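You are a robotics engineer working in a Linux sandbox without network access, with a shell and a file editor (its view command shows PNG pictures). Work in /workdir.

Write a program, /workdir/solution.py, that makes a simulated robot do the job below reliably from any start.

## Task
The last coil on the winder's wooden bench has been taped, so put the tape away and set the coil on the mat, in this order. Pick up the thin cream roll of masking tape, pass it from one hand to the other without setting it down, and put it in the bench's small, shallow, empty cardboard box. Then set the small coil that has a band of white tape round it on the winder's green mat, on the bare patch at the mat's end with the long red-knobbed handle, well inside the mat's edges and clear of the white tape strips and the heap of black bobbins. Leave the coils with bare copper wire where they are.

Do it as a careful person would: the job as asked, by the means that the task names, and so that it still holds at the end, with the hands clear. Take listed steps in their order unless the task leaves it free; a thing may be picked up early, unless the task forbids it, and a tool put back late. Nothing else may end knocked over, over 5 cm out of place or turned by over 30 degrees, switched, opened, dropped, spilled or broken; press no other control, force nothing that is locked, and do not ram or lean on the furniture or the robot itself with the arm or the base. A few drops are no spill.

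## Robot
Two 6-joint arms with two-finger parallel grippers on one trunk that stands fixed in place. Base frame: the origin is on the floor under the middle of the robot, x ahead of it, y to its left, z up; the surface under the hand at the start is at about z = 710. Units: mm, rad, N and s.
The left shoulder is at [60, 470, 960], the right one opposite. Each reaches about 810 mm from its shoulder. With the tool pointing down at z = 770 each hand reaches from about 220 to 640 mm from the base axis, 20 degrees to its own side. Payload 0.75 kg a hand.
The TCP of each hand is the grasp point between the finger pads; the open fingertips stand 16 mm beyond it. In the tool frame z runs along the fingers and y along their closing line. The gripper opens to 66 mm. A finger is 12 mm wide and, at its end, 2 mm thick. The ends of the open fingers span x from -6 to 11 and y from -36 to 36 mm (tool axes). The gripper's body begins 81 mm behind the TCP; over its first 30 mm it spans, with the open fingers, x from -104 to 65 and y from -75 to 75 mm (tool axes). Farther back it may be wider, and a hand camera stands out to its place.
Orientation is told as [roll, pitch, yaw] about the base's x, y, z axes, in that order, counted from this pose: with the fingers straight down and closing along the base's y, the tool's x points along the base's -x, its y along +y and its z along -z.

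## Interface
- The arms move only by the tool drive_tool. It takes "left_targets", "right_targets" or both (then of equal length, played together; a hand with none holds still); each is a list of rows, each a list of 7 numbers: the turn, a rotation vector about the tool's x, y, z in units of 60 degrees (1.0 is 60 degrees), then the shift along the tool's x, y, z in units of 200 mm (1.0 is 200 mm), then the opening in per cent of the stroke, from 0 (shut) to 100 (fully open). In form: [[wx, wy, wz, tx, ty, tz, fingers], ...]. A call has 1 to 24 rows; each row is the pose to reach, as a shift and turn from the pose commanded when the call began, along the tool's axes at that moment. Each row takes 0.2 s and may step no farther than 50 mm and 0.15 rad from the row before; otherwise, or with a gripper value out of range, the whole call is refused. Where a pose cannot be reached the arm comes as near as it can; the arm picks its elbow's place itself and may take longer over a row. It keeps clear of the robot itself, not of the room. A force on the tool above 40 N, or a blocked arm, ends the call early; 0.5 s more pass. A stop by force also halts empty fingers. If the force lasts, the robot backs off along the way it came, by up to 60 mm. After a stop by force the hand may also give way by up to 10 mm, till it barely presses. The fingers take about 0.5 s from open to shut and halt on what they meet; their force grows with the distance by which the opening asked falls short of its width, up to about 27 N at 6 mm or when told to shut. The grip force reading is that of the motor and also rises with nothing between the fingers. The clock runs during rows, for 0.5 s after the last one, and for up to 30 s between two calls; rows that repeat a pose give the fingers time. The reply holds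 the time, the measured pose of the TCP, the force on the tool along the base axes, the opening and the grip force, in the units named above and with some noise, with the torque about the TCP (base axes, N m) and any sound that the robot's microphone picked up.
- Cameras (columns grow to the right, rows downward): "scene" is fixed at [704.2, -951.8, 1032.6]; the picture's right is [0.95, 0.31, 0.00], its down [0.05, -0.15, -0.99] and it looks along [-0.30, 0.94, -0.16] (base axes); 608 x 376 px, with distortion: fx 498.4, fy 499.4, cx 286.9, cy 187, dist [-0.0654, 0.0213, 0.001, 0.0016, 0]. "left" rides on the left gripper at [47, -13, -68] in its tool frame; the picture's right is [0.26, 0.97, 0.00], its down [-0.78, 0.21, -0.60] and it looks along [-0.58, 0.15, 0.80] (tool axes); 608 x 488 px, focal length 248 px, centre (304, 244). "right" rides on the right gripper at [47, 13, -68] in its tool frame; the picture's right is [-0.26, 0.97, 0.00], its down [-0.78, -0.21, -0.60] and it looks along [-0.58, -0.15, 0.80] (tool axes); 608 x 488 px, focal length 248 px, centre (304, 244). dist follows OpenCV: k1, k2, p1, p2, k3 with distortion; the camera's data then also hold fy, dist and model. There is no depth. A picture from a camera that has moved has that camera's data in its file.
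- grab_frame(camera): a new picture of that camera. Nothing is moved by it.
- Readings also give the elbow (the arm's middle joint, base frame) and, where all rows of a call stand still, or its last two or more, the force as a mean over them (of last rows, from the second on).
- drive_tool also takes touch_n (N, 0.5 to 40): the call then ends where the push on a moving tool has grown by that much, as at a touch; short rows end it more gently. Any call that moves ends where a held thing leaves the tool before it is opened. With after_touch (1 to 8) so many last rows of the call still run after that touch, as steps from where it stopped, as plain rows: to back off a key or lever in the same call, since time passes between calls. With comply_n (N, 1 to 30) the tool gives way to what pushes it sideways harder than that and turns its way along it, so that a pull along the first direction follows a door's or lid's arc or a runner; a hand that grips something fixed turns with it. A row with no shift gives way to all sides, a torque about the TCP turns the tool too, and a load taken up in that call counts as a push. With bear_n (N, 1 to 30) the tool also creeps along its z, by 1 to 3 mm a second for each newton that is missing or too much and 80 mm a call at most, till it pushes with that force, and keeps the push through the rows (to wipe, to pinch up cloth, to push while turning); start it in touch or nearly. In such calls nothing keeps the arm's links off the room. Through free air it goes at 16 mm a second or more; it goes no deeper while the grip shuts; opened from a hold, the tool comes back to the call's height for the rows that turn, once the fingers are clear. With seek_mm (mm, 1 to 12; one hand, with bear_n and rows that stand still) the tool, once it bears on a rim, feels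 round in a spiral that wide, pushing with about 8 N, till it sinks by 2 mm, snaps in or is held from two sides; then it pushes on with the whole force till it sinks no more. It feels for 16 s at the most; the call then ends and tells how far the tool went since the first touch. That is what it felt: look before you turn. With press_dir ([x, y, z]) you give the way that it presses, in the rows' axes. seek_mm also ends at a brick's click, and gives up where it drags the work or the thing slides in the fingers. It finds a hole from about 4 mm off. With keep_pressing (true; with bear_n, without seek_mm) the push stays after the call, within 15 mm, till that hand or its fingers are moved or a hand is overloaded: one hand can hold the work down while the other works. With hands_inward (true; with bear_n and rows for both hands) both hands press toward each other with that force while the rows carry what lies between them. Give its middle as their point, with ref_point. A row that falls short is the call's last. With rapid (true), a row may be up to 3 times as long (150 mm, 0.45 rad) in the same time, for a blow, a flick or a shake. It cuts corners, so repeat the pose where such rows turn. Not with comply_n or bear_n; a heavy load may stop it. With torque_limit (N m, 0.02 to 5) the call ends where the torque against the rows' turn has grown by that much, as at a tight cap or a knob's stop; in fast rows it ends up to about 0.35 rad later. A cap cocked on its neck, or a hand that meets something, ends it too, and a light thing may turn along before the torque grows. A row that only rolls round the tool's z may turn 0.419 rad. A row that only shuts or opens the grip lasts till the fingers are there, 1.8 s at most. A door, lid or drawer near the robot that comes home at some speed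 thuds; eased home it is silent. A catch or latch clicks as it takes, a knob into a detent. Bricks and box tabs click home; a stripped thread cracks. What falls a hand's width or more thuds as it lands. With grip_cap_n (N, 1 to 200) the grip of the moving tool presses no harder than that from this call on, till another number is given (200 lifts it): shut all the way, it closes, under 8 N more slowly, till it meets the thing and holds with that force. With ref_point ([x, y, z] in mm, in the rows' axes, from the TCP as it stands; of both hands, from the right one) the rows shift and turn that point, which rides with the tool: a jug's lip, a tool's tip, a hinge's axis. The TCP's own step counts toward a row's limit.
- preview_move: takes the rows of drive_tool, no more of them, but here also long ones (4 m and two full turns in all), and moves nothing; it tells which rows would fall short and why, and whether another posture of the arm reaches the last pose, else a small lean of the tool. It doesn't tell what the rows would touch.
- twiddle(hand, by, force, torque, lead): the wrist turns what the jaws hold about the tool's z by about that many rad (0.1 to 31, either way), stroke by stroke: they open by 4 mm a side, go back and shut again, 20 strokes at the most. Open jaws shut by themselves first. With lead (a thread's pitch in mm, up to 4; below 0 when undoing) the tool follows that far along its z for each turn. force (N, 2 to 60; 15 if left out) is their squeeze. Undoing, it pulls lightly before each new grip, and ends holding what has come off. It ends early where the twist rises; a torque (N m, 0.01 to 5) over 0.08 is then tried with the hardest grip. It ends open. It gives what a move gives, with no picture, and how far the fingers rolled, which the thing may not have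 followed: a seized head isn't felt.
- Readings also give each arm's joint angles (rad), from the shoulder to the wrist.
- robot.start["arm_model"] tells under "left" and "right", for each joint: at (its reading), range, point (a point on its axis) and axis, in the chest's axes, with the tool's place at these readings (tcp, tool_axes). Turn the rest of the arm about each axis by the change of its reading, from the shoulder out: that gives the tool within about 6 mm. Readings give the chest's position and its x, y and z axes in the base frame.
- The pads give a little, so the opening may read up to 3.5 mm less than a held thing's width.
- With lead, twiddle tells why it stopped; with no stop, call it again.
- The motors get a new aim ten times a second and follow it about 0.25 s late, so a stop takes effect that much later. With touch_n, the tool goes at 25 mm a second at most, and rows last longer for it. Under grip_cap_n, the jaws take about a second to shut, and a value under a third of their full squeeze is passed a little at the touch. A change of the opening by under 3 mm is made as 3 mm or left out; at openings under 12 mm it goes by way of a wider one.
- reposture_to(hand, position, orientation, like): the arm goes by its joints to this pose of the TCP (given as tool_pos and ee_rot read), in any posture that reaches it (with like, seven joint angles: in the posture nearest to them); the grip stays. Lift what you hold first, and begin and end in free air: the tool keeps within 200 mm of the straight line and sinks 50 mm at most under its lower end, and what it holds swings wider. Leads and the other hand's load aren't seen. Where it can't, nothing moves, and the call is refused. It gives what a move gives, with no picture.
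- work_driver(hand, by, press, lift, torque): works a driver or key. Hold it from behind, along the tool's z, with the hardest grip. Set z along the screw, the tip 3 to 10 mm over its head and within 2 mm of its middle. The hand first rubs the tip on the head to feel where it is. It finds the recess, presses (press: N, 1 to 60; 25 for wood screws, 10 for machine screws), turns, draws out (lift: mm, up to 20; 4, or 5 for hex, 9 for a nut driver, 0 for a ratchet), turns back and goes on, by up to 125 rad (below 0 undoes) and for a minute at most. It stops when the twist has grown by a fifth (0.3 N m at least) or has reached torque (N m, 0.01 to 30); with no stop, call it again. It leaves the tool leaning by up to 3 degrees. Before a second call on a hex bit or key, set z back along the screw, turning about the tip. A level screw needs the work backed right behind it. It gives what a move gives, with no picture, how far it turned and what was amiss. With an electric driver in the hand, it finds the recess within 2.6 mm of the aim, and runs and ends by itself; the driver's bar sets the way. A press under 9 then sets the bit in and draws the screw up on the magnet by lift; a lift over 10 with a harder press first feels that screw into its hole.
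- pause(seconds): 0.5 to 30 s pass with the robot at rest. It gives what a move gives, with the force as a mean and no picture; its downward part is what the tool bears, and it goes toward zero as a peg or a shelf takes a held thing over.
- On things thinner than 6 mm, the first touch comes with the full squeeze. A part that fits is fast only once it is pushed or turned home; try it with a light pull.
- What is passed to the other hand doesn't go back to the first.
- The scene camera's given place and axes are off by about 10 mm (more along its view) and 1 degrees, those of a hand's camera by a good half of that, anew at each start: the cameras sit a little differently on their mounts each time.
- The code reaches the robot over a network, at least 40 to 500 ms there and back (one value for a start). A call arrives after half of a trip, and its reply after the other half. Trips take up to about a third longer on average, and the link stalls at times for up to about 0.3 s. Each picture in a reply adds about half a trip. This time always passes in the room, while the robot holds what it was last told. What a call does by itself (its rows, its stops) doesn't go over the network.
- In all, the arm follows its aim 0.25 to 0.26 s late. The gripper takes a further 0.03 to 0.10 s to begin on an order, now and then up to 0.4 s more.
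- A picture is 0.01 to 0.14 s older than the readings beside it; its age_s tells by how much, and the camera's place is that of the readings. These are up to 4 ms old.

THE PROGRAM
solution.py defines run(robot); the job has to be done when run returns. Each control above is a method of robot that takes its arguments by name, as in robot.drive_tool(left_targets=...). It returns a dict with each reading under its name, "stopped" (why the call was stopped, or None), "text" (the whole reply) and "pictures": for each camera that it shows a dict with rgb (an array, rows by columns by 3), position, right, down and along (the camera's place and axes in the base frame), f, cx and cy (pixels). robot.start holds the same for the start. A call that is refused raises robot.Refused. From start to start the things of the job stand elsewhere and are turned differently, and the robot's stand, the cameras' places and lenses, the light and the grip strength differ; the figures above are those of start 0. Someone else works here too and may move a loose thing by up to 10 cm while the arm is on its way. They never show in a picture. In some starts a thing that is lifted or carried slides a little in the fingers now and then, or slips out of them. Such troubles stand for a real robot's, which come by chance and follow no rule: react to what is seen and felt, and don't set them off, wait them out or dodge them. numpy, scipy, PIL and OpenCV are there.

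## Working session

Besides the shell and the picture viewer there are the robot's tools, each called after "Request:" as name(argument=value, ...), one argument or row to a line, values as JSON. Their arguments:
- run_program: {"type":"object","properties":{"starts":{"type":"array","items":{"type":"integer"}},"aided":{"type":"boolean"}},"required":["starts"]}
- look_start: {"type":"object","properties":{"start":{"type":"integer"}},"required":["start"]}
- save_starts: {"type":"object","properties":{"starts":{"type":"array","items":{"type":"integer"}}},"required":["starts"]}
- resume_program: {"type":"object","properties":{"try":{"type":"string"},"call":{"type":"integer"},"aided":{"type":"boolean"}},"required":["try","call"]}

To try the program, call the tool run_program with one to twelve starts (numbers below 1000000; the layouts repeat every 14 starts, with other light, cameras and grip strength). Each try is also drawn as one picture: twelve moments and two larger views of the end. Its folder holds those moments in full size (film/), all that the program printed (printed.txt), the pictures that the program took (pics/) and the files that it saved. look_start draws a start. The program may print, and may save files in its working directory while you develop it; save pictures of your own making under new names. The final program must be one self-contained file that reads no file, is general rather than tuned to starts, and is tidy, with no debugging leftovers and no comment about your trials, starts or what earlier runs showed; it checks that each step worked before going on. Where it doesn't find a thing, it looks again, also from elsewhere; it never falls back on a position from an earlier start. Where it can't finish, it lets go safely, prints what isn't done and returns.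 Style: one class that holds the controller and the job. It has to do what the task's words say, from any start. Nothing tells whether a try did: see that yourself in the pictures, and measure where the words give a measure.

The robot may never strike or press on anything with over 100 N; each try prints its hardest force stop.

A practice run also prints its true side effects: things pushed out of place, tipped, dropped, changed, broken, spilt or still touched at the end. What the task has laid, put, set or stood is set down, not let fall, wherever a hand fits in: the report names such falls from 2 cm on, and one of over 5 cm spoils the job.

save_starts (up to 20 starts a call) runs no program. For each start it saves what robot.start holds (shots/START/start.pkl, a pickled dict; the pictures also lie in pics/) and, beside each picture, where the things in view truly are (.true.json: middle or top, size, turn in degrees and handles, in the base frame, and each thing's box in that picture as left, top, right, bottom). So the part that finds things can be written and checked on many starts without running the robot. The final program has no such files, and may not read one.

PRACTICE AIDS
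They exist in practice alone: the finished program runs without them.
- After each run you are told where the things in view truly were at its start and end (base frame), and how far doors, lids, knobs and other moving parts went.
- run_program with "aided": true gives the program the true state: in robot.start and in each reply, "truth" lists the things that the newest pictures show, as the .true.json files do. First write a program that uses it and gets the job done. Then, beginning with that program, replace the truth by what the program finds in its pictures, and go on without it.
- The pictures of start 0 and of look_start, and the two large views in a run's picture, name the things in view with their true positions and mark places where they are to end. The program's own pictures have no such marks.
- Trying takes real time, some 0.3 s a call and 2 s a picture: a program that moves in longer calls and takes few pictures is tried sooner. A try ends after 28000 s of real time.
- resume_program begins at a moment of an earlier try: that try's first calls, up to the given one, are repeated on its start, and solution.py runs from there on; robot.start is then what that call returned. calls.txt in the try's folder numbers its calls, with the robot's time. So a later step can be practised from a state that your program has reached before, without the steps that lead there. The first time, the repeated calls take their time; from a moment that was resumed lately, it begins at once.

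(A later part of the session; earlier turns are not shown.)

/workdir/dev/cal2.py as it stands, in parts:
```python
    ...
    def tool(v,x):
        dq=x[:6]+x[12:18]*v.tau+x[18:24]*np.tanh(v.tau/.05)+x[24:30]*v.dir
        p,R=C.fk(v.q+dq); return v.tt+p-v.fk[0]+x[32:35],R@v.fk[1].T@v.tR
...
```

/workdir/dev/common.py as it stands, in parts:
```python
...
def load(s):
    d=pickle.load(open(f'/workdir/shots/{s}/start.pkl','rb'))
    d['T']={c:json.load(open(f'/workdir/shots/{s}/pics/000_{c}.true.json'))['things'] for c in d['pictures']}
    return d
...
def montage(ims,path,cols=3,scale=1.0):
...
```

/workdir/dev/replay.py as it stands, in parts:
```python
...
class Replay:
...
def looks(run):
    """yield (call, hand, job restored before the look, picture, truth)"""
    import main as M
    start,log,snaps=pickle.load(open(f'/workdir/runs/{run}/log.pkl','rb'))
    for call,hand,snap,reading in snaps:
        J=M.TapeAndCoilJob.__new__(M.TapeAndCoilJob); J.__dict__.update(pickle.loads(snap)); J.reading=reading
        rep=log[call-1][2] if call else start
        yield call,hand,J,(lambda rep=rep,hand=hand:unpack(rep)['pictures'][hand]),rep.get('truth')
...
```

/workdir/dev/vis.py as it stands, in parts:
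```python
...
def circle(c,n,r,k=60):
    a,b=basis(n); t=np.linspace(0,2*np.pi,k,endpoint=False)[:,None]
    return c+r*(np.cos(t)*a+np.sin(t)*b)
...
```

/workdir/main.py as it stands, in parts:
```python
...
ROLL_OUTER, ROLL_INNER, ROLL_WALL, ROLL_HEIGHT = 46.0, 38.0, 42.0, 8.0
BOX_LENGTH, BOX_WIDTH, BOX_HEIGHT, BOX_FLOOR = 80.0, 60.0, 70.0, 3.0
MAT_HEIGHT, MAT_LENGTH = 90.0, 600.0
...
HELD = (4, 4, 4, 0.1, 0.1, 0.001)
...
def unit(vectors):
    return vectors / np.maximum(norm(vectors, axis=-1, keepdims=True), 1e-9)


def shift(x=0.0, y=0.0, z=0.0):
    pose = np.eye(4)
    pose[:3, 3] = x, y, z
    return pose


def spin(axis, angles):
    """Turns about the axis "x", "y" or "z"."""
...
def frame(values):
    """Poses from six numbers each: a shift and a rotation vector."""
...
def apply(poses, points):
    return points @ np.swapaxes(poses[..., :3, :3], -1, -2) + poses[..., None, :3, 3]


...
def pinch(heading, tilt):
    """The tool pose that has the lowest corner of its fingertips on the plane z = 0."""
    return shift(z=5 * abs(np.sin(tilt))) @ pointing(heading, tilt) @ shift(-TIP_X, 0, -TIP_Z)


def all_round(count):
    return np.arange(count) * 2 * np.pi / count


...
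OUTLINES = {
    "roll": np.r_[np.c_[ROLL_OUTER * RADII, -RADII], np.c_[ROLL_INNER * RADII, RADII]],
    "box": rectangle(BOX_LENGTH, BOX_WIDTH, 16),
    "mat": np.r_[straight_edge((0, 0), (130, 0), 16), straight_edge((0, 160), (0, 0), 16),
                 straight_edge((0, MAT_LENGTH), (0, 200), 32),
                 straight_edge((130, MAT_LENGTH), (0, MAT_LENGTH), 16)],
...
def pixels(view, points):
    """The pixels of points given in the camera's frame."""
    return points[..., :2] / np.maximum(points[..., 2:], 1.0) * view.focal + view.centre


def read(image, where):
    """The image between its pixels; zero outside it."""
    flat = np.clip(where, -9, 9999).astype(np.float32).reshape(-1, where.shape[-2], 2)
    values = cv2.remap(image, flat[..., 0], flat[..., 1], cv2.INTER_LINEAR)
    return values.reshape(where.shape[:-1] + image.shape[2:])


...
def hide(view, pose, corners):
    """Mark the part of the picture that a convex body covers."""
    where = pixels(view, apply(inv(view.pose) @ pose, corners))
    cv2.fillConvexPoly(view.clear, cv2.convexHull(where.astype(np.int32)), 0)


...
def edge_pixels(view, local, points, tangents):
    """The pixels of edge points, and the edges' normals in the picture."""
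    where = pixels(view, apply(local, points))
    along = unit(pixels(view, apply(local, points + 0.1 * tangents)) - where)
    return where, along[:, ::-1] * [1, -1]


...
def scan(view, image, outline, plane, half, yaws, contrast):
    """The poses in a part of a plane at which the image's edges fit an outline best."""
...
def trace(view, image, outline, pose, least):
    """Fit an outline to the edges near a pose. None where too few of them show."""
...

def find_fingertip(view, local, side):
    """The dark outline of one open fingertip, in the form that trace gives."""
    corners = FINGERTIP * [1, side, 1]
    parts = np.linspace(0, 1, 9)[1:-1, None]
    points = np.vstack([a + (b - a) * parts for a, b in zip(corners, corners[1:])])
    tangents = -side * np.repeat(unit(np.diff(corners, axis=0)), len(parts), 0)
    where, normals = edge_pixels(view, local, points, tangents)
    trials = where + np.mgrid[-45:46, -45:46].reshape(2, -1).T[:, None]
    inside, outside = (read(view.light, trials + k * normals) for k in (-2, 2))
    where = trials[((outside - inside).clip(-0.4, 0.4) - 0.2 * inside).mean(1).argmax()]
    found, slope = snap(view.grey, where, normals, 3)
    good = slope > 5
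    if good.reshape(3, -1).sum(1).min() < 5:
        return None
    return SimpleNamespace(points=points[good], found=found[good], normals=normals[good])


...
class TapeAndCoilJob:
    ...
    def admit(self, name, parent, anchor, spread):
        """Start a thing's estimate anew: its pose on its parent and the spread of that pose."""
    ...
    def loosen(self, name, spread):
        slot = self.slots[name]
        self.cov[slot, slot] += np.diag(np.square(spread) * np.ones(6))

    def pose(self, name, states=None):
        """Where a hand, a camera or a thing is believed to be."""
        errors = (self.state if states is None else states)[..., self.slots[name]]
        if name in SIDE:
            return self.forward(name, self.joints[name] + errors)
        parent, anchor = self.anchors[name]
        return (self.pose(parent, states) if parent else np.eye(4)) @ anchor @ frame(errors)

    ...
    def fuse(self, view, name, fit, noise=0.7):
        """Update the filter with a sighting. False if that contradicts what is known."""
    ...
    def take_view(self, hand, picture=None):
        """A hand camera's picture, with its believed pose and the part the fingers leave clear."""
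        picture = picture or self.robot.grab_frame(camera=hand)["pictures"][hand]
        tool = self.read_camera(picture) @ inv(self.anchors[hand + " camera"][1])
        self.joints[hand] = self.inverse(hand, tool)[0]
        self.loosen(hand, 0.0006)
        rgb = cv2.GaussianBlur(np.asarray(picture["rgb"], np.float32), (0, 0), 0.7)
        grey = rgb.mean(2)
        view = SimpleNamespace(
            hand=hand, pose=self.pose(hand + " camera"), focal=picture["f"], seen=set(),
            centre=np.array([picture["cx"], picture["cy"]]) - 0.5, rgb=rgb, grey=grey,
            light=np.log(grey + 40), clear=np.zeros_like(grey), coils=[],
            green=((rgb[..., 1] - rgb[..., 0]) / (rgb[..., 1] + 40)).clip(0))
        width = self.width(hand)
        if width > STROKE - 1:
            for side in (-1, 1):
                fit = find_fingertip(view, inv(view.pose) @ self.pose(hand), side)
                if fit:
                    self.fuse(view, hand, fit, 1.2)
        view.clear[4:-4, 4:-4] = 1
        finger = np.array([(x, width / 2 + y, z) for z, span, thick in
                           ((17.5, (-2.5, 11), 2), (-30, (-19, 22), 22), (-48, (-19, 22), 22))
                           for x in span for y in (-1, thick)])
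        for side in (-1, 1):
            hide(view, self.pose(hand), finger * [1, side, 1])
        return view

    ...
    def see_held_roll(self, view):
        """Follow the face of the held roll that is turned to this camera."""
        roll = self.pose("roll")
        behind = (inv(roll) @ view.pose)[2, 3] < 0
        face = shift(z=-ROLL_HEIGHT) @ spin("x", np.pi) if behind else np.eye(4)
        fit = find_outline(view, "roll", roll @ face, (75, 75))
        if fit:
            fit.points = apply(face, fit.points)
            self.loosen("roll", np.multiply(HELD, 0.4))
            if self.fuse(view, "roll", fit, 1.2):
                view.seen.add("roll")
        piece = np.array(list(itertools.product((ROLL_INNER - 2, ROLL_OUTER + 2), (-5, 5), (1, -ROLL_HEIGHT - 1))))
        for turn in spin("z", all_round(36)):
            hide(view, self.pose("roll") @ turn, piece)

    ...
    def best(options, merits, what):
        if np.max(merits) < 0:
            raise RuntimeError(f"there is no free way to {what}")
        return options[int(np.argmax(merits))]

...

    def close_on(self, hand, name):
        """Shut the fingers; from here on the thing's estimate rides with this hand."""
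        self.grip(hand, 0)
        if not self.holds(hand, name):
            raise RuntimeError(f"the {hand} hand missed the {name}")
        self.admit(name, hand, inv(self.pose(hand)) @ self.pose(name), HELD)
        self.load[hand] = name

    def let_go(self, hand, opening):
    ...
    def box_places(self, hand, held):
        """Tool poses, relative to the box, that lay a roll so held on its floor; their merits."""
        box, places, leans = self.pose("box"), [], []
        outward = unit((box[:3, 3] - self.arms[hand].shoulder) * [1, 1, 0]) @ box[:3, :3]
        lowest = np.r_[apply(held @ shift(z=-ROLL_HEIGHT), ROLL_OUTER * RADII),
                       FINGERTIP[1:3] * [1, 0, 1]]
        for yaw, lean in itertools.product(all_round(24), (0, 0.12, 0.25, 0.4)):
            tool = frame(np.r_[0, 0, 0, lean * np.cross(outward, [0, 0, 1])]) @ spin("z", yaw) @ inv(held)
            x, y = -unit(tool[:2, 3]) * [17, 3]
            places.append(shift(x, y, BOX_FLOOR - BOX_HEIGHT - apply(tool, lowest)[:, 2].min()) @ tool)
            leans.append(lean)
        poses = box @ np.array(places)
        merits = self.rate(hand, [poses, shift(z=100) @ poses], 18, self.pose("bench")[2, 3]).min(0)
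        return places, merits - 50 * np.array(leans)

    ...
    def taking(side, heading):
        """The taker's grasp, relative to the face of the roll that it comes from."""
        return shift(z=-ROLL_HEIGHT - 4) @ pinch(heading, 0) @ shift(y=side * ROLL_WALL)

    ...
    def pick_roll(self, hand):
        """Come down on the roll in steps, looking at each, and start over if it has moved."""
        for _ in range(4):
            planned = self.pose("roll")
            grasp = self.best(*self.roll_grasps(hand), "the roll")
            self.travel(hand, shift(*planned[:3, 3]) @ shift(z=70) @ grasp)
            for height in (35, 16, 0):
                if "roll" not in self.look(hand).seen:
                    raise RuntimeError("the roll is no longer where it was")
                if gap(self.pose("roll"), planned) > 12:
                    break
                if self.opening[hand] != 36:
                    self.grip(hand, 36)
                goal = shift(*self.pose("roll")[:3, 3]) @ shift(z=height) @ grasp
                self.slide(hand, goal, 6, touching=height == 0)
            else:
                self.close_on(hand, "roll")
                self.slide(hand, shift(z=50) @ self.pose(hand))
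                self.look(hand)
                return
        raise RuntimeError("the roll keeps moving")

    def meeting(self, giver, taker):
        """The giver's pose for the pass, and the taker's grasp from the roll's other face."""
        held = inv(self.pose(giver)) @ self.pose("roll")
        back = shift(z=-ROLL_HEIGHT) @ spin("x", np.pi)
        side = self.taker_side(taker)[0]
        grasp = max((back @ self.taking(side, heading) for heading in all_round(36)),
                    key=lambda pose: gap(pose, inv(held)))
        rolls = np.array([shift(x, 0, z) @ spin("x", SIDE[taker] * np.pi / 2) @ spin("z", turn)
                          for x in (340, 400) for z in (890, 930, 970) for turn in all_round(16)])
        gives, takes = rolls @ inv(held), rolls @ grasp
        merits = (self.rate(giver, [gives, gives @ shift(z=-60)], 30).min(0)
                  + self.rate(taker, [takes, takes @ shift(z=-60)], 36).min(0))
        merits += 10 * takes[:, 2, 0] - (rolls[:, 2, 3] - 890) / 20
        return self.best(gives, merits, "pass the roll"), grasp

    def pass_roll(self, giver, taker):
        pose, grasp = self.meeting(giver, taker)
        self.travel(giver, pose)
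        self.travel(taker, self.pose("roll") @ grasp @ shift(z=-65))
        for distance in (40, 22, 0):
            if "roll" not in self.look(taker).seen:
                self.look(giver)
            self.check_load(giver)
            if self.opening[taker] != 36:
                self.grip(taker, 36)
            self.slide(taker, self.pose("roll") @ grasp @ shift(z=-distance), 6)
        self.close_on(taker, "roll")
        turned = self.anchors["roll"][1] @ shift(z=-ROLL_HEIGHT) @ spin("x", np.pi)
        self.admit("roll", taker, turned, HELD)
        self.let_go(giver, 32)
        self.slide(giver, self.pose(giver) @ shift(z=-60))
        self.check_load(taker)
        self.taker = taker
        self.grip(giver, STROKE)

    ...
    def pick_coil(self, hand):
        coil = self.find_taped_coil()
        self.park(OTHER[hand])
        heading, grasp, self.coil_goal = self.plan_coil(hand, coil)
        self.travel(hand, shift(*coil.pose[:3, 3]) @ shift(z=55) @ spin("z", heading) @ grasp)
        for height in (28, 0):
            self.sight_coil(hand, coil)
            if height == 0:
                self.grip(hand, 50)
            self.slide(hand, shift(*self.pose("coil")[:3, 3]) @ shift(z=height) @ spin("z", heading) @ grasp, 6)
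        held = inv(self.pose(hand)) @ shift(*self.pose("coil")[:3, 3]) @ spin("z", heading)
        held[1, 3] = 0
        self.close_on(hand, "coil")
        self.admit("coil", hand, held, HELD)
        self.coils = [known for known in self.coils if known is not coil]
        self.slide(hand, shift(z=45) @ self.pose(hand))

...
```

Request:
resume_program(
  try="006_start10",
  call=20,
  aided=true,
)

```text
start 10: the program ran to its end; ended at 79 s after 19 calls; force stops 0; side effects: tape roll is still touched; picture: runs/007_start10/film.png
truly, at the start (base frame, mm): started masking tape roll middle [368.0, -81.0, 714.0], turned 112.0 degrees; empty packing box middle [408.0, 148.0, 745.0], turned 180.0 degrees; taped coil middle [451.0, -224.0, 719.0], turned 136.0 degrees; green mat top [605.0, -205.0, 800.0], turned -90.0 degrees; loosely wound reject coil middle [266.0, -320.0, 719.0], turned -90.0 degrees; wound coil middle [648.0, -226.0, 937.0], turned -90.0 degrees; wound coil middle [648.0, 74.0, 937.0], turned -90.0 degrees; tape strip middle [559.0, 73.0, 800.0], turned -86.0 degrees; tape strip middle [559.0, 59.0, 800.0], turned -86.0 degrees; tape strip middle [559.0, 44.0, 800.0], turned -86.0 degrees; tape strip middle [557.0, 30.0, 800.0], turned -86.0 degrees; wound coil middle [648.0, -126.0, 937.0], turned -90.0 degrees; wound coil middle [648.0, 174.0, 937.0], turned -90.0 degrees; tape strip middle [557.0, 15.0, 800.0], turned -86.0 degrees; tape strip length middle [569.0, 31.0, 800.0], turned to -0.1 degrees (shut 0.0, open 110.0); tape strip middle [560.0, 0.0, 800.0], turned -86.0 degrees
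truly, at the end (base frame, mm): started masking tape roll middle [370.0, -79.0, 758.0], turned 109.0 degrees; empty packing box middle [408.0, 148.0, 745.0], turned 180.0 degrees; taped coil middle [451.0, -224.0, 719.0], turned 136.0 degrees; green mat top [605.0, -205.0, 800.0], turned -90.0 degrees; tape strip middle [559.0, -13.0, 800.0], turned -87.0 degrees; tape strip middle [560.0, 0.0, 800.0], turned -86.0 degrees; tape strip middle [557.0, 15.0, 800.0], turned -86.0 degrees; tape strip middle [557.0, 30.0, 800.0], turned -86.0 degrees; tape strip length middle [570.0, 16.0, 800.0], turned to -0.1 degrees (shut 0.0, open 110.0); tape strip length middle [569.0, 31.0, 800.0], turned to -0.1 degrees (shut 0.0, open 110.0); tape strip middle [559.0, 44.0, 800.0], turned -86.0 degrees; tape strip length middle [596.0, 3.0, 800.0], turned to -0.0 degrees (shut 0.0, open 110.0); tape strip middle [559.0, 59.0, 800.0], turned -86.0 degrees; tape strip middle [559.0, 73.0, 800.0], turned -86.0 degrees; tape strip end middle [633.0, -7.0, 800.0], turned to -0.0 degrees (shut 0.0, open 110.0); tape strip end middle [631.0, 38.0, 800.0], turned to -0.0 degrees (shut 0.0, open 110.0)
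truly, parts that move: tape strip length turns from 0 (shut) to 110 (open) degrees: -0.1 at the start, -0.1 to -0.1 on the way, -0.1 at the end; turret clamp lever turns from 0 (shut) to 55 (open) degrees: -0 at the start, -0 to -0 on the way, -0 at the end; green start button slides from 0 (shut) to 4 (open) mm: -0 at the start, -0 to -0 on the way, -0 at the end; emergency stop knob slides from 0 (shut) to 7 (open) mm: 0 at the start, 0 to 0 on the way, 0 at the end; tape strip length turns from 0 (shut) to 110 (open) degrees: -0.1 at the start, -0.1 to -0.1 on the way, -0.1 at the end; tape strip length turns from 0 (shut) to 110 (open) degrees: -0.1 at the start, -0.1 to -0.1 on the way, -0.1 at the end; tape strip length turns from 0 (shut) to 110 (open) degrees: -0 at the start, -0 to -0 on the way, -0 at the end; tape strip end turns from 0 (shut) to 110 (open) degrees: -0 at the start, -0 to -0 on the way, -0 at the end
3 57.1 6.6 26.0 None
5 59.8 6.6 25.8 None
7 62.5 6.6 26.1 None
10 65.3 6.6 26.1 None
14 68.0 6.6 26.4 None
20 70.8 6.6 25.6 None
200 73.5 6.6 25.7 None
10 76.1 6.6 25.9 None
5 78.8 6.6 26.0 None
```

```bash
cd /workdir && python - <<'EOF'
import sys,pickle; sys.path[:0]=['dev']
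from common import *
d=pickle.load(open('runs/007_start10/sq.pkl','rb'))
print(d[1][1]['text'])
montage([g['pictures']['right']['rgb'][:300,250:] for c,r,g in d[:8]],'pics/a.png',4,1)
EOF
cat runs/007_start10/calls.txt | head -30 | tail -12
```

```text
time: 59.8
left_tool_pos: [367.5, 323.2, 1002.1]
left_ee_rot: [0.023, 0.307, -0.066]
left_contact_force: [1.7, 0.4, 0.1]
left_mean force: [1.4, -0.25, -0.74]
left_moment: [-0.08, -0.02, -0.04]
left_grip_width: 65.9
left_finger_force: 0.0
left_joint angles: [0.4, 0.15, 0.0, 1.606, 0.079, 1.684, 0.326]
left_elbow: [156.0, 430.2, 1248.0]
right_tool_pos: [401.2, -108.9, 764.4]
right_ee_rot: [-0.028, 0.033, 0.812]
right_contact_force: [4.7, 4.9, -7.8]
right_mean force: [4.44, 4.63, -8.52]
right_moment: [0.22, -0.25, -0.01]
right_grip_width: 6.6
right_finger_force: 25.8
right_joint angles: [0.824, 0.784, 0.0, 1.375, -0.031, 1.016, 0.03]
right_elbow: [232.1, -284.1, 1131.0]
right joints allow a turn about the tool's z of: [2.967, -2.967]
chest position: [-0.0, -0.2, 960.0]
chest axes: [[1.0, 0.0, 0.0], [0.0, 1.0, 0.0], [0.0, 0.0, 1.0]]
19 48.0 s grab_frame
20 51.0 s drive_tool
21 55.2 s drive_tool
22 57.1 s drive_tool
23 57.4 s grab_frame
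24 59.8 s drive_tool
25 60.1 s grab_frame
26 62.5 s drive_tool
27 62.8 s grab_frame
28 65.3 s drive_tool
29 65.6 s grab_frame
30 68.0 s drive_tool
```

View /workdir/pics/a.png

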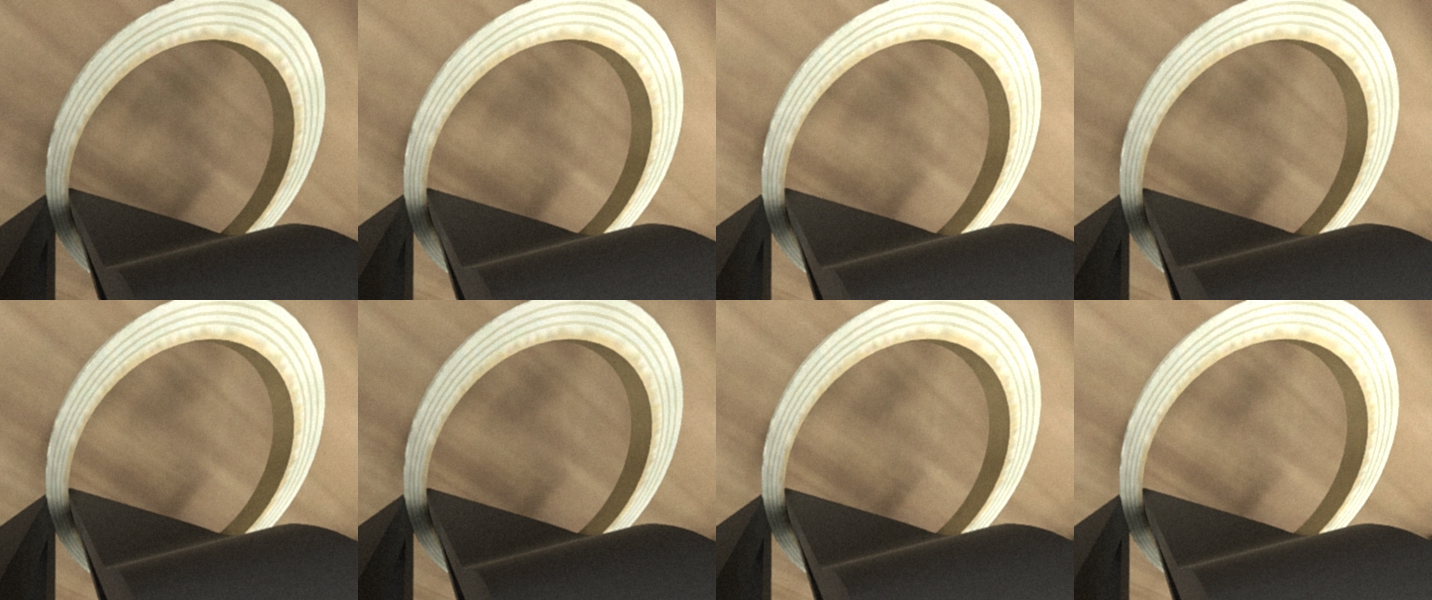

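```bash
cd /workdir && cat > solution.py <<'EOF'
import pickle
def run(robot):
    out=[]
    def do(tag,rows,pic=False,**k):
        r=robot.drive_tool(right_targets=rows,**k)
        print(tag,k,r['time'],r['right_grip_width'],r['right_finger_force'],r['stopped'])
        if pic: out.append((tag,r,robot.grab_frame(camera='right')))
    for cap in (5,10,15):
        do('shut',[[0,0,0,0,0,0,0]]*4,True,grip_cap_n=cap)
        do('lift',[[0,0,0,0,0,-.03*i,0] for i in range(1,5)],True,grip_cap_n=cap)
        do('down',[[0,0,0,0,0,.03*i,0] for i in range(1,5)])
        do('open',[[0,0,0,0,0,0,45]]*2)
    do('free',[[0,0,0,0,0,0,45]]*2,grip_cap_n=200)
    for w in (6,5):
        do('shut%d'%w,[[0,0,0,0,0,0,w/.66]]*4)
        do('lift',[[0,0,0,0,0,-.03*i,w/.66] for i in range(1,5)],True)
        do('down',[[0,0,0,0,0,.03*i,w/.66] for i in range(1,5)])
        do('open',[[0,0,0,0,0,0,45]]*2)
    pickle.dump(out,open('sq.pkl','wb'))
EOF
```

```text
(no output)
```

Request:
resume_program(
  try="006_start10",
  call=20,
  aided=true,
)

```text
start 10: the program ran to its end; ended at 93 s after 29 calls; force stops 0; side effects: none; picture: runs/008_start10/film.png
truly, at the start (base frame, mm): started masking tape roll middle [368.0, -81.0, 714.0], turned 112.0 degrees; empty packing box middle [408.0, 148.0, 745.0], turned 180.0 degrees; taped coil middle [451.0, -224.0, 719.0], turned 136.0 degrees; green mat top [605.0, -205.0, 800.0], turned -90.0 degrees; loosely wound reject coil middle [266.0, -320.0, 719.0], turned -90.0 degrees; wound coil middle [648.0, -226.0, 937.0], turned -90.0 degrees; wound coil middle [648.0, 74.0, 937.0], turned -90.0 degrees; tape strip middle [559.0, 73.0, 800.0], turned -86.0 degrees; tape strip middle [559.0, 59.0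, 800.0], turned -86.0 degrees; tape strip middle [559.0, 44.0, 800.0], turned -86.0 degrees; tape strip middle [557.0, 30.0, 800.0], turned -86.0 degrees; wound coil middle [648.0, -126.0, 937.0], turned -90.0 degrees; wound coil middle [648.0, 174.0, 937.0], turned -90.0 degrees; tape strip middle [557.0, 15.0, 800.0], turned -86.0 degrees; tape strip length middle [569.0, 31.0, 800.0], turned to -0.1 degrees (shut 0.0, open 110.0); tape strip middle [560.0, 0.0, 800.0], turned -86.0 degrees
truly, at the end (base frame, mm): started masking tape roll middle [373.0, -76.0, 714.0], turned 110.0 degrees; empty packing box middle [408.0, 148.0, 745.0], turned 180.0 degrees; taped coil middle [451.0, -224.0, 719.0], turned 136.0 degrees; green mat top [605.0, -205.0, 800.0], turned -90.0 degrees; tape strip middle [557.0, 263.0, 800.0], turned -86.0 degrees; tape strip middle [559.0, 249.0, 800.0], turned -86.0 degrees; tape strip length middle [569.0, 264.0, 800.0], turned to -0.1 degrees (shut 0.0, open 110.0); wound coil middle [648.0, 274.0, 937.0], turned -90.0 degrees; tape strip middle [560.0, 234.0, 800.0], turned -86.0 degrees; empty bobbin middle [688.0, -77.0, 812.0], turned -86.0 degrees; tape strip length middle [571.0, 250.0, 800.0], turned to -0.1 degrees (shut 0.0, open 110.0); tape strip middle [559.0, 220.0, 800.0], turned -86.0 degrees; tape strip length middle [581.0, 265.0, 800.0], turned to 0.1 degrees (shut 0.0, open 110.0); tape strip length middle [572.0, 235.0, 800.0], turned to -0.1 degrees (shut 0.0, open 110.0); tape strip length middle [571.0, 221.0, 800.0], turned to -0.1 degrees (shut 0.0, open 110.0); tape strip length middle [583.0, 250.0, 800.0], turned to 0.1 degrees (shut 0.0, open 110.0)
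truly, parts that move: tape strip length turns from 0 (shut) to 110 (open) degrees: -0.1 at the start, -0.1 to -0.1 on the way, -0.1 at the end; tape strip length turns from 0 (shut) to 110 (open) degrees: -0.1 at the start, -0.1 to -0.1 on the way, -0.1 at the end; tape strip length turns from 0 (shut) to 110 (open) degrees: -0.1 at the start, -0.1 to -0.1 on the way, -0.1 at the end; tape strip length turns from 0 (shut) to 110 (open) degrees: 0.1 at the start, 0.1 to 0.1 on the way, 0.1 at the end; tape strip length turns from 0 (shut) to 110 (open) degrees: -0.1 at the start, -0.1 to -0.1 on the way, -0.1 at the end; tape strip length turns from 0 (shut) to 110 (open) degrees: -0.1 at the start, -0.1 to -0.1 on the way, -0.1 at the end; tape strip length turns from 0 (shut) to 110 (open) degrees: 0.1 at the start, 0.1 to 0.1 on the way, 0.1 at the end
shut {'grip_cap_n': 5} 54.4 8.2 4.9 None
lift {'grip_cap_n': 5} 56.3 7.8 5.4 None
down {} 58.2 7.8 4.3 None
open {} 59.9 30.0 0.1 None
shut {'grip_cap_n': 10} 63.1 0.0 0.1 None
lift {'grip_cap_n': 10} 65.0 0.0 0.1 None
down {} 67.0 0.0 0.1 None
open {} 68.7 30.0 0.0 None
shut {'grip_cap_n': 15} 71.3 0.0 15.5 None
lift {'grip_cap_n': 15} 73.2 0.0 15.3 None
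down {} 75.1 0.0 15.5 None
open {} 76.8 30.0 0.0 None
free {'grip_cap_n': 200} 78.0 30.0 0.1 None
shut6 {} 79.7 5.9 0.1 None
lift {} 81.3 5.9 0.0 None
down {} 83.2 5.9 0.0 None
open {} 85.0 30.0 0.0 None
shut5 {} 86.7 5.9 0.1 None
lift {} 88.3 5.9 0.1 None
down {} 90.2 5.9 0.1 None
open {} 92.4 30.0 0.0 None
```

```bash
cd /workdir && cat > solution.py <<'EOF'
import pickle
def run(robot):
    out=[]
    def do(tag,rows,pic=False,**k):
        r=robot.drive_tool(right_targets=rows,**k)
        print(tag,k,r['time'],r['right_grip_width'],r['right_finger_force'],r['stopped'])
        if pic: out.append((tag,r,robot.grab_frame(camera='right')))
    for cap in (5,8,10,12,15,20,200,3,10,10,10):
        do('shut',[[0,0,0,0,0,0,0]]*4,False,grip_cap_n=cap)
        do('stay',[[0,0,0,0,0,0,0]]*8,True)
        robot.drive_tool(right_targets=[[0,0,0,0,0,0,45]]*2)
    pickle.dump(out,open('sq.pkl','wb'))
EOF
cat > dev/t_ring3.py <<'EOF'
import sys; sys.path[:0]=['dev','.']
from replay import *
import main as M
from numpy.linalg import inv
from scipy.optimize import least_squares
J=[J for call,hand,J,pic,truth in looks('006_start10') if call==23][0]; hand='right'
for run in sys.argv[1:]:
  for tag,rep,g in pickle.load(open(f'runs/{run}/sq.pkl','rb')):
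        if rep['right_grip_width']<6 and rep['right_finger_force']<20: continue
        v=J.take_view(hand,g['pictures'][hand]); best=None
        for sy in np.arange(.8,1.04,.01):
            O=M.OUTLINES['roll']*[1,sy,1,1,1,1]
            f=M.trace(v,v.light,O,J.pose(hand)@M.shift(4,42*sy,8),.05)
            if f:
                e=((M.pixels(v,M.apply(inv(v.pose)@f.pose,f.points))-f.found)*f.normals).sum(1)
                sc=np.exp(-e**2).sum()
                if best is None or sc>best[0]: best=sc,sy,(inv(J.pose(hand))@f.pose)[:3,2:].T.ravel()
        print(rep['right_grip_width'],rep['right_finger_force'],'%.1f %.2f'%best[:2],best[2])
EOF
```

```text
(no output)
```

Request:
resume_program(
  try="006_start10",
  call=20,
  aided=true,
)

```text
start 10: the program ran to its end; ended at 129 s after 44 calls; force stops 0; side effects: none; picture: runs/009_start10/film.png
truly, at the start (base frame, mm): started masking tape roll middle [368.0, -81.0, 714.0], turned 112.0 degrees; empty packing box middle [408.0, 148.0, 745.0], turned 180.0 degrees; taped coil middle [451.0, -224.0, 719.0], turned 136.0 degrees; green mat top [605.0, -205.0, 800.0], turned -90.0 degrees; loosely wound reject coil middle [266.0, -320.0, 719.0], turned -90.0 degrees; wound coil middle [648.0, -226.0, 937.0], turned -90.0 degrees; wound coil middle [648.0, 74.0, 937.0], turned -90.0 degrees; tape strip middle [559.0, 73.0, 800.0], turned -86.0 degrees; tape strip middle [559.0, 59.0, 800.0], turned -86.0 degrees; tape strip middle [559.0, 44.0, 800.0], turned -86.0 degrees; tape strip middle [557.0, 30.0, 800.0], turned -86.0 degrees; wound coil middle [648.0, -126.0, 937.0], turned -90.0 degrees; wound coil middle [648.0, 174.0, 937.0], turned -90.0 degrees; tape strip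 middle [557.0, 15.0, 800.0], turned -86.0 degrees; tape strip length middle [569.0, 31.0, 800.0], turned to -0.1 degrees (shut 0.0, open 110.0); tape strip middle [560.0, 0.0, 800.0], turned -86.0 degrees
truly, at the end (base frame, mm): started masking tape roll middle [370.0, -80.0, 714.0], turned 111.0 degrees; empty packing box middle [408.0, 148.0, 745.0], turned 180.0 degrees; taped coil middle [451.0, -224.0, 719.0], turned 136.0 degrees; green mat top [605.0, -205.0, 800.0], turned -90.0 degrees; tape strip middle [557.0, 263.0, 800.0], turned -86.0 degrees; tape strip middle [559.0, 249.0, 800.0], turned -86.0 degrees; tape strip length middle [569.0, 264.0, 800.0], turned to -0.1 degrees (shut 0.0, open 110.0); wound coil middle [648.0, 274.0, 937.0], turned -90.0 degrees; tape strip middle [560.0, 234.0, 800.0], turned -86.0 degrees; tape strip length middle [571.0, 250.0, 800.0], turned to -0.1 degrees (shut 0.0, open 110.0); tape strip middle [559.0, 220.0, 800.0], turned -86.0 degrees; empty bobbin middle [688.0, -77.0, 812.0], turned -86.0 degrees; tape strip length middle [581.0, 265.0, 800.0], turned to 0.1 degrees (shut 0.0, open 110.0); tape strip length middle [572.0, 235.0, 800.0], turned to -0.1 degrees (shut 0.0, open 110.0); tape strip length middle [571.0, 221.0, 800.0], turned to -0.1 degrees (shut 0.0, open 110.0); tape strip length middle [583.0, 250.0, 800.0], turned to 0.1 degrees (shut 0.0, open 110.0)
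truly, parts that move: tape strip length turns from 0 (shut) to 110 (open) degrees: -0.1 at the start, -0.1 to -0.1 on the way, -0.1 at the end; tape strip length turns from 0 (shut) to 110 (open) degrees: -0.1 at the start, -0.1 to -0.1 on the way, -0.1 at the end; tape strip length turns from 0 (shut) to 110 (open) degrees: -0.1 at the start, -0.1 to -0.1 on the way, -0.1 at the end; tape strip length turns from 0 (shut) to 110 (open) degrees: 0.1 at the start, 0.1 to 0.1 on the way, 0.1 at the end; tape strip length turns from 0 (shut) to 110 (open) degrees: -0.1 at the start, -0.1 to -0.1 on the way, -0.1 at the end; tape strip length turns from 0 (shut) to 110 (open) degrees: -0.1 at the start, -0.1 to -0.1 on the way, -0.1 at the end; tape strip length turns from 0 (shut) to 110 (open) degrees: 0.1 at the start, 0.1 to 0.1 on the way, 0.1 at the end
shut {'grip_cap_n': 5} 54.4 8.2 4.9 None
stay {} 56.7 7.8 5.1 None
shut {'grip_cap_n': 8} 61.5 6.6 18.0 None
stay {} 63.8 6.6 18.1 None
shut {'grip_cap_n': 10} 69.1 7.0 17.6 None
stay {} 71.5 7.0 17.8 None
shut {'grip_cap_n': 12} 75.7 7.0 19.4 None
stay {} 78.0 7.0 19.0 None
shut {'grip_cap_n': 15} 82.3 6.6 23.0 None
stay {} 84.6 6.6 23.3 None
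shut {'grip_cap_n': 20} 89.1 6.6 21.5 None
stay {} 91.5 6.6 22.5 None
shut {'grip_cap_n': 200} 94.9 6.6 30.8 None
stay {} 97.3 6.6 31.2 None
shut {'grip_cap_n': 3} 102.5 7.8 3.8 None
stay {} 104.9 8.2 4.0 None
shut {'grip_cap_n': 10} 110.2 7.0 17.7 None
stay {} 112.5 7.0 17.5 None
shut {'grip_cap_n': 10} 117.2 7.0 17.8 None
stay {} 119.5 7.0 17.3 None
shut {'grip_cap_n': 10} 124.3 7.0 18.0 None
stay {} 126.7 7.0 17.4 None
```

```bash
cd /workdir && python dev/t_ring3.py 008_start10 009_start10
```

```text
Traceback (most recent call last):
  File "/workdir/dev/t_ring3.py", line 18, in <module>
    print(rep['right_grip_width'],rep['right_finger_force'],'%.1f %.2f'%best[:2],best[2])
                                                                        ~~~~^^^^
TypeError: 'NoneType' object is not subscriptable
```

```bash
cd /workdir && sed -i 's/M.shift(4,42\*sy,8),.05/M.shift(4,42*sy,8)@M.DOWN,.05/' dev/t_ring3.py && python dev/t_ring3.py 007_start10 008_start10 009_start10 | awk 'NR==1||NR>9'
```

```text
6.6 26.0 31.5 0.88 [-0.02  0.02 -1.    3.24 36.79  6.97]
8.2 4.9 26.2 0.95 [-0.    0.02 -1.    3.29 39.3   6.62]
7.8 5.4 24.5 0.95 [-0.    0.03 -1.    3.33 39.15  6.3 ]
7.8 5.1 26.7 0.94 [-0.01  0.02 -1.    3.32 39.02  6.11]
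6.6 18.1 29.8 0.90 [-0.02  0.02 -1.    2.7  37.45  8.14]
7.0 17.8 30.7 0.89 [-0.03  0.02 -1.    3.15 37.16  7.35]
7.0 19.0 30.8 0.89 [-0.03  0.01 -1.    3.09 37.14  7.74]
6.6 23.3 30.7 0.88 [-0.03  0.02 -1.    3.12 36.76  7.49]
6.6 22.5 29.2 0.88 [-0.02  0.01 -1.    3.46 36.63  6.79]
6.6 31.2 31.3 0.87 [-0.02  0.01 -1.    3.42 36.4   7.46]
8.2 4.0 26.6 0.94 [-0.02  0.01 -1.    3.42 38.96  6.33]
7.0 17.5 30.7 0.89 [-0.02  0.02 -1.    3.51 37.09  6.8 ]
7.0 17.3 31.1 0.89 [-0.02  0.01 -1.    3.45 37.13  7.1 ]
7.0 17.4 30.1 0.90 [-0.02  0.02 -1.    3.38 37.34  7.49]
```

```bash
cd /workdir && cat > dev/t_ring.py <<'EOF'
import sys; sys.path[:0]=['dev','.']
from replay import *
import main as M
from numpy.linalg import inv
R=Replay('006_start10')
for c in (37,38,39,40):
    r=R.log[c-1][2]; print(c,r['left_tool_pos'],r['left_contact_force'],r['right_tool_pos'],r['right_contact_force'],[t['centre'] for t in r['truth'] if 'roll' in t['name']])
ims=[]
for call,hand,J,pic,truth in looks(sys.argv[1]):
    if call in map(int,sys.argv[2:]):
        v=J.take_view(hand,pic()); holder=J.anchors['roll'][0]; sy=.87
        roll=J.pose(holder)@M.shift(4,42*sy,7)@M.DOWN
        face=M.shift(z=-8)@M.spin('x',np.pi) if (inv(roll)@v.pose)[2,3]<0 else np.eye(4)
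        L=np.log(v.rgb+30); cream=L[...,1]+3*(L[...,1]-L[...,0]).clip(None,.08)
        O=M.OUTLINES['roll']*[1,sy,1,1,1,1]
        for nm,img in (('light',v.light),('cream',cream)):
            P=M.scan(v,img,O,roll@face,(30,30),np.array([0.]),.125)
            F=[f for f in (M.trace(v,img,O,p,.05) for p in P) if f]
            print(call,nm,[(int(f.good.sum()),int(f.shown.sum())) for f in F],end=' ')
            f=max(F,key=lambda f:f.good.sum()); print((inv(roll@face)@f.pose)[:3,2:].T.ravel())
        im=cv2.resize(np.dstack([cv2.normalize(cream,None,0,255,cv2.NORM_MINMAX)]*3).astype(np.uint8),None,fx=2,fy=2)
        for q,g in zip(M.pixels(v,M.apply(inv(v.pose)@f.pose,O[:,:3])),f.good): cv2.circle(im,tuple((2*q+.5).round().astype(int).tolist()),3,(0,255,0) if g else (255,0,0),-1)
        ims.append(im[:600,500:])
montage(ims,'pics/a.png',3,.6)
EOF
python dev/t_ring.py 006_start10 23 28 29 32 35 46
```

```text
37 [423.6, 7.4, 910.7] [2.1, -1.6, -3.4] [351.3, -3.3, 873.0] [1.1, 0.0, -1.5] [[396.0, 5.0, 888.0]]
38 [418.9, 6.0, 908.6] [-1.5, -0.3, 0.1] [354.9, -3.9, 875.1] [1.7, 0.3, -0.9] [[400.0, 4.0, 891.0]]
39 [422.4, 7.8, 909.8] [-2.6, 0.9, 0.1] [351.8, -3.4, 874.5] [-1.3, -1.5, 0.2] [[403.0, 6.0, 896.0]]
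40 [422.9, 7.8, 910.5] [-1.5, 0.2, 0.8] [353.0, -62.9, 873.8] [0.3, -0.2, -4.8] [[404.0, 6.0, 896.0]]
23 light [(34, 39), (32, 42), (34, 37)] [ 0.03  0.01  1.    1.23 -0.1  -0.12]
23 cream [(35, 39), (35, 39), (10, 36), (17, 42)] [ 0.04  0.02  1.    1.16 -0.22  0.31]
28 light [(22, 65), (18, 63), (16, 65)] [ 0.04 -0.05  1.    2.33 -1.04 -5.08]
28 cream [(26, 64), (18, 65), (17, 63), (10, 66)] [ 0.07  0.    1.    1.52 -1.78 -1.32]
29 light [(25, 36), (7, 35), (19, 35)] [ 0.04  0.06  1.    1.01 -1.09  2.62]
29 cream [(28, 37), (24, 39), (19, 35), (11, 32)] [ 0.03  0.06  1.    1.03 -1.15  3.02]
32 light [(17, 55), (17, 51), (16, 53), (11, 51)] [ 0.15 -0.05  0.99 -1.68 -5.5   4.43]
32 cream [(17, 53), (19, 54), (25, 52), (19, 48)] [ 0.    0.02  1.    1.26 -0.09  4.6 ]
35 light [(19, 53), (20, 50), (12, 49), (15, 52)] [-0.01  0.03  1.    1.53  1.12  3.63]
35 cream [(28, 50), (22, 50), (23, 50), (14, 53)] [-0.03 -0.07  1.    0.74  1.13  0.39]
46 light [(27, 37), (19, 35), (23, 37), (6, 43)] [-0.01  0.    1.   -0.15 -0.82  5.91]
46 cream [(9, 35), (25, 37), (16, 35), (28, 36)] [-0.01  0.01  1.   -0.24 -1.6   6.82]
```

View /workdir/pics/a.png

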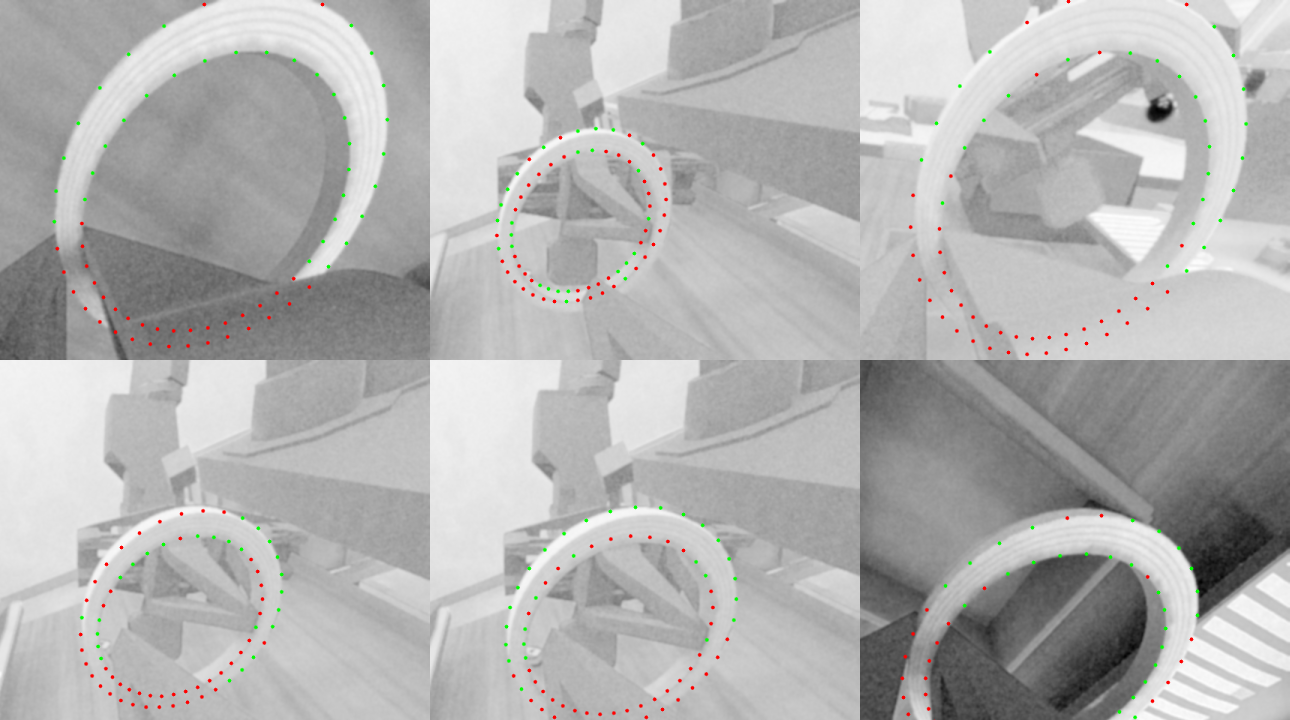

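```bash
cd /workdir && python - <<'EOF'
s=open('main.py').read()
s=s.replace('''BOX_LENGTH, BOX_WIDTH, BOX_HEIGHT''','''SQUASH = 0.87  # A gripped roll shrinks to this along the fingers' closing line, its frame's y.
OTHER_FACE = np.array([[1, 0, 0, 0], [0, -1, 0, 0], [0, 0, -1, -ROLL_HEIGHT], [0, 0, 0, 1]])
BOX_LENGTH, BOX_WIDTH, BOX_HEIGHT''',1)
s=s.replace('''def find_fingertip(''','''def find_held_roll(view, pose):
    """The gripped roll near a pose, by a narrowing random search for its edges of either shade."""
    local = inv(view.pose) @ pose
    eye, rim = inv(local)[:3, 3], OUTLINES["roll"] * [1, SQUASH, 1, SQUASH, 1, 1]
    near, far = sorted((0, -ROLL_HEIGHT), key=lambda z: abs(eye[2] - z))
    wall_shows = (unit(eye - rim[:, :3]) * rim[:, 3:]).sum(1) < -0.15
    edges = np.r_[rim + near * np.eye(6)[2], rim[wall_shows] + far * np.eye(6)[2]]
    points = edges[:, :3]
    _, normals = edge_pixels(view, local, points, np.cross(edges[:, 3:], [0, 0, 1]))
    scale = view.focal / norm(eye)
    random, spread = np.random.default_rng(0), np.array([5, 5, 5, 0.1, 0.15, 0.03, 0.015])
    best = np.zeros((1, 7))
    for width, size in ((2.0, 1), (1.6, 0.5), (1.3, 0.3), (1.0, 0.2), (0.8, 0.12), (0.6, 0.08), (0.5, 0.05)):
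        image = cv2.GaussianBlur(view.colour, (0, 0), 0.4 * width * scale)
        trials = random.choice(best, 1500) + size * spread * random.normal(size=(1500, 7))
        poses = local @ frame(trials[:, :6])
        poses[:, :3, 1] *= 1 + trials[:, 6:]
        where, step = pixels(view, apply(poses, points)), max(width * scale, 1) * normals
        shown = read(view.clear, where) > 0.99
        sharp = np.tanh(norm(read(image, where + step) - read(image, where - step), axis=2) / 0.2)
        order = np.argsort(0.4 * norm(trials / spread, axis=1) ** 2 - np.where(shown, sharp, 0.5).sum(1))
        best = trials[order[:30]]
    top = order[0]
    good = shown[top] & (sharp[top] > 0.5)
    points = points * [1, 1 + trials[top, 6], 1]
    return SimpleNamespace(pose=pose @ frame(trials[top, :6]), good=good, shown=shown[top], points=points[good],
                           found=where[top, good], normals=normals[good], t=trials[top], where=where[top])


def find_fingertip(''')
old=s[s.index('''        """Follow the face of the held roll'''):s.index("        piece = np.array(list(itertools")]
s=s.replace(old,'''        """Follow the held roll, which may slide in the fingers, and mark what it covers."""
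        fit = find_held_roll(view, self.pose("roll"))
        self.loosen("roll", np.multiply(HELD, 0.4))
        if fit.good.sum() >= max(25, 0.65 * fit.shown.sum()) and self.fuse(view, "roll", fit, 1.5):
            view.seen.add("roll")
''')
s=s.replace("piece = np.array(list(itertools.product((ROLL_INNER - 2, ROLL_OUTER + 2), (-5, 5), (1, -ROLL_HEIGHT - 1))))","piece = np.array(list(itertools.product((ROLL_INNER - 2, ROLL_OUTER + 2), (-5, 5), (1, -ROLL_HEIGHT - 1))))")
s=s.replace('hide(view, self.pose("roll") @ turn, piece)','hide(view, self.pose("roll"), apply(turn, piece) * [1, SQUASH, 1])')
s=s.replace('''            light=np.log(grey + 40),''','''            colour=np.log(rgb + 30) @ np.float32([[0.33, 3, 0], [0.33, -3, 2], [0.33, 0, -2]]),
            light=np.log(grey + 40),''')
s=s.replace('''        self.admit(name, hand, inv(self.pose(hand)) @ self.pose(name), HELD)
        self.load[hand] = name
''','''        self.admit(name, hand, held, HELD)
        self.load[hand] = name

    def close_on_roll(self, hand):
        """Grip the roll's wall. Its frame is then in the face that this hand's camera sees."""
        held = inv(self.pose(hand)) @ self.pose("roll")
        if held[2, 2] > 0:
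            held = held @ OTHER_FACE
        x, y, z = held[:3, 3]
        self.close_on(hand, "roll", shift(x, np.sign(y) * SQUASH * ROLL_WALL, z)
                      @ spin("y", np.arctan2(held[0, 2], held[2, 2])))
''')
s=s.replace('''    def close_on(self, hand, name):
        """Shut the fingers; from here on the thing's estimate rides with this hand."""''','''    def close_on(self, hand, name, held):
        """Shut the fingers; from here on the thing's estimate rides with this hand."""''')
s=s.replace('self.close_on(hand, "roll")\n','self.close_on_roll(hand)\n')
s=s.replace('''        self.close_on(taker, "roll")
        turned = self.anchors["roll"][1] @ shift(z=-ROLL_HEIGHT) @ spin("x", np.pi)
        self.admit("roll", taker, turned, HELD)
''','''        self.close_on_roll(taker)
''')
s=s.replace('''        self.close_on(hand, "coil")
        self.admit("coil", hand, held, HELD)
''','''        self.close_on(hand, "coil", held)
''')
s=s.replace("return shift(z=-ROLL_HEIGHT - 4) @ pinch(heading, 0) @ shift(y=side * ROLL_WALL)","return shift(z=-ROLL_HEIGHT - 4) @ pinch(heading, 0) @ shift(y=side * SQUASH * ROLL_WALL)")
s=s.replace('''        back = shift(z=-ROLL_HEIGHT) @ spin("x", np.pi)
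''','')
s=s.replace("(back @ self.taking(side, heading) for heading in all_round(36))","(OTHER_FACE @ self.taking(side, heading) for heading in (0, np.pi))")
s=s.replace("x, y = -unit(tool[:2, 3]) * [17, 3]","x, y = -unit(tool[:2, 3]) * [11, -3]")
open('main.py','w').write(s)
EOF
cat > dev/t_ring.py <<'EOF'
import sys,time; sys.path[:0]=['dev','.']
from replay import *
import main as M
from numpy.linalg import inv
ims=[]
for call,hand,J,pic,truth in looks(sys.argv[1]):
    if call in map(int,sys.argv[2:]):
        v=J.take_view(hand,pic()); holder=J.anchors['roll'][0]
        roll=J.pose(holder)@M.shift(4,42*.87,7)@M.DOWN if '006' in sys.argv[1] else J.pose('roll')
        for d in ([6,-6,4,0,0,0],[-6,5,-6,0.1,.2,0],[30,30,0,0,0,0],[0]*6):
            t=time.time(); f=M.find_held_roll(v,roll@M.frame(np.array(d,float)))
            print(call,hand,f.good.sum(),f.shown.sum(),(inv(roll)@f.pose)[:3,2:].T.ravel(),'%.3f'%(M.SQUASH*(1+f.t[6])),'%.2fs'%(time.time()-t))
        im=cv2.resize(v.rgb.astype(np.uint8),None,fx=2,fy=2)
        for q,g in zip(f.where,f.good): cv2.circle(im,tuple((2*q+.5).round().astype(int).tolist()),3,(0,255,0) if g else (255,0,0),-1)
        ims.append(im[:600,500:] if f.where[:,0].mean()>304 else im[:600,:716])
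montage(ims,'pics/a.png',3,.6)
EOF
python dev/t_ring.py 006_start10 23 28 29 32 35 46; cat main.py devtail.py > solution.py
```

```text
23 right 48 49 [ 0.03 -0.    1.    1.14 -0.3  -0.2 ] 0.863 0.19s
23 right 50 52 [ 0.04 -0.01  1.    1.34  0.24 -1.49] 0.875 0.19s
23 right 9 32 [ 0.22  0.04  0.98 31.14 30.63  6.78] 0.868 0.20s
23 right 48 49 [ 0.04  0.02  1.    1.19 -0.44  0.65] 0.867 0.15s
28 left 80 86 [ 0.02 -0.    1.    3.33  0.14 -1.69] 0.878 0.16s
28 left 73 80 [-0.   -0.01  1.    2.64  0.64 -3.7 ] 0.862 0.14s
28 left 34 89 [-0.2  -0.11  0.97 21.15 21.53  2.17] 0.866 0.17s
28 left 78 84 [-0.   -0.    1.    3.1   0.32 -2.48] 0.873 0.18s
29 right 46 48 [ 0.04  0.01  1.    1.11 -0.55  0.76] 0.868 0.17s
29 right 47 50 [ 0.05 -0.04  1.    1.46 -0.07 -2.03] 0.866 0.20s
29 right 33 63 [  0.08   0.12   0.99  19.68  24.67 -15.31] 0.868 0.22s
29 right 47 49 [ 0.02  0.03  1.    1.05 -0.28  0.57] 0.870 0.20s
32 left 65 70 [ 0.   -0.01  1.    2.43 -1.47 -1.32] 0.873 0.18s
32 left 56 62 [ 0.01 -0.02  1.    2.53 -1.73 -1.02] 0.873 0.17s
32 left 22 72 [ 0.12 -0.01  0.99 21.93 33.45 -1.85] 0.874 0.18s
32 left 62 68 [ 0.02 -0.02  1.    2.69 -1.69 -0.77] 0.873 0.18s
35 left 62 67 [ 0.01 -0.01  1.    2.16 -2.26 -1.17] 0.868 0.18s
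35 left 56 62 [ 0.   -0.02  1.    2.19 -2.29 -1.37] 0.863 0.17s
35 left 22 63 [-0.06  0.02  1.   20.33 35.43 -2.8 ] 0.879 0.18s
35 left 59 66 [ 0.   -0.01  1.    2.46 -2.54 -0.46] 0.874 0.19s
46 left 52 53 [-0.02 -0.01  1.   -0.08 -0.93  5.26] 0.871 0.17s
46 left 51 53 [ 0.   -0.04  1.    0.23  0.07  3.32] 0.867 0.17s
46 left 34 46 [ 0.29  0.05  0.96 28.15 34.93  1.08] 0.862 0.17s
46 left 52 53 [-0.02 -0.03  1.    0.16  0.11  3.78] 0.873 0.17s
```

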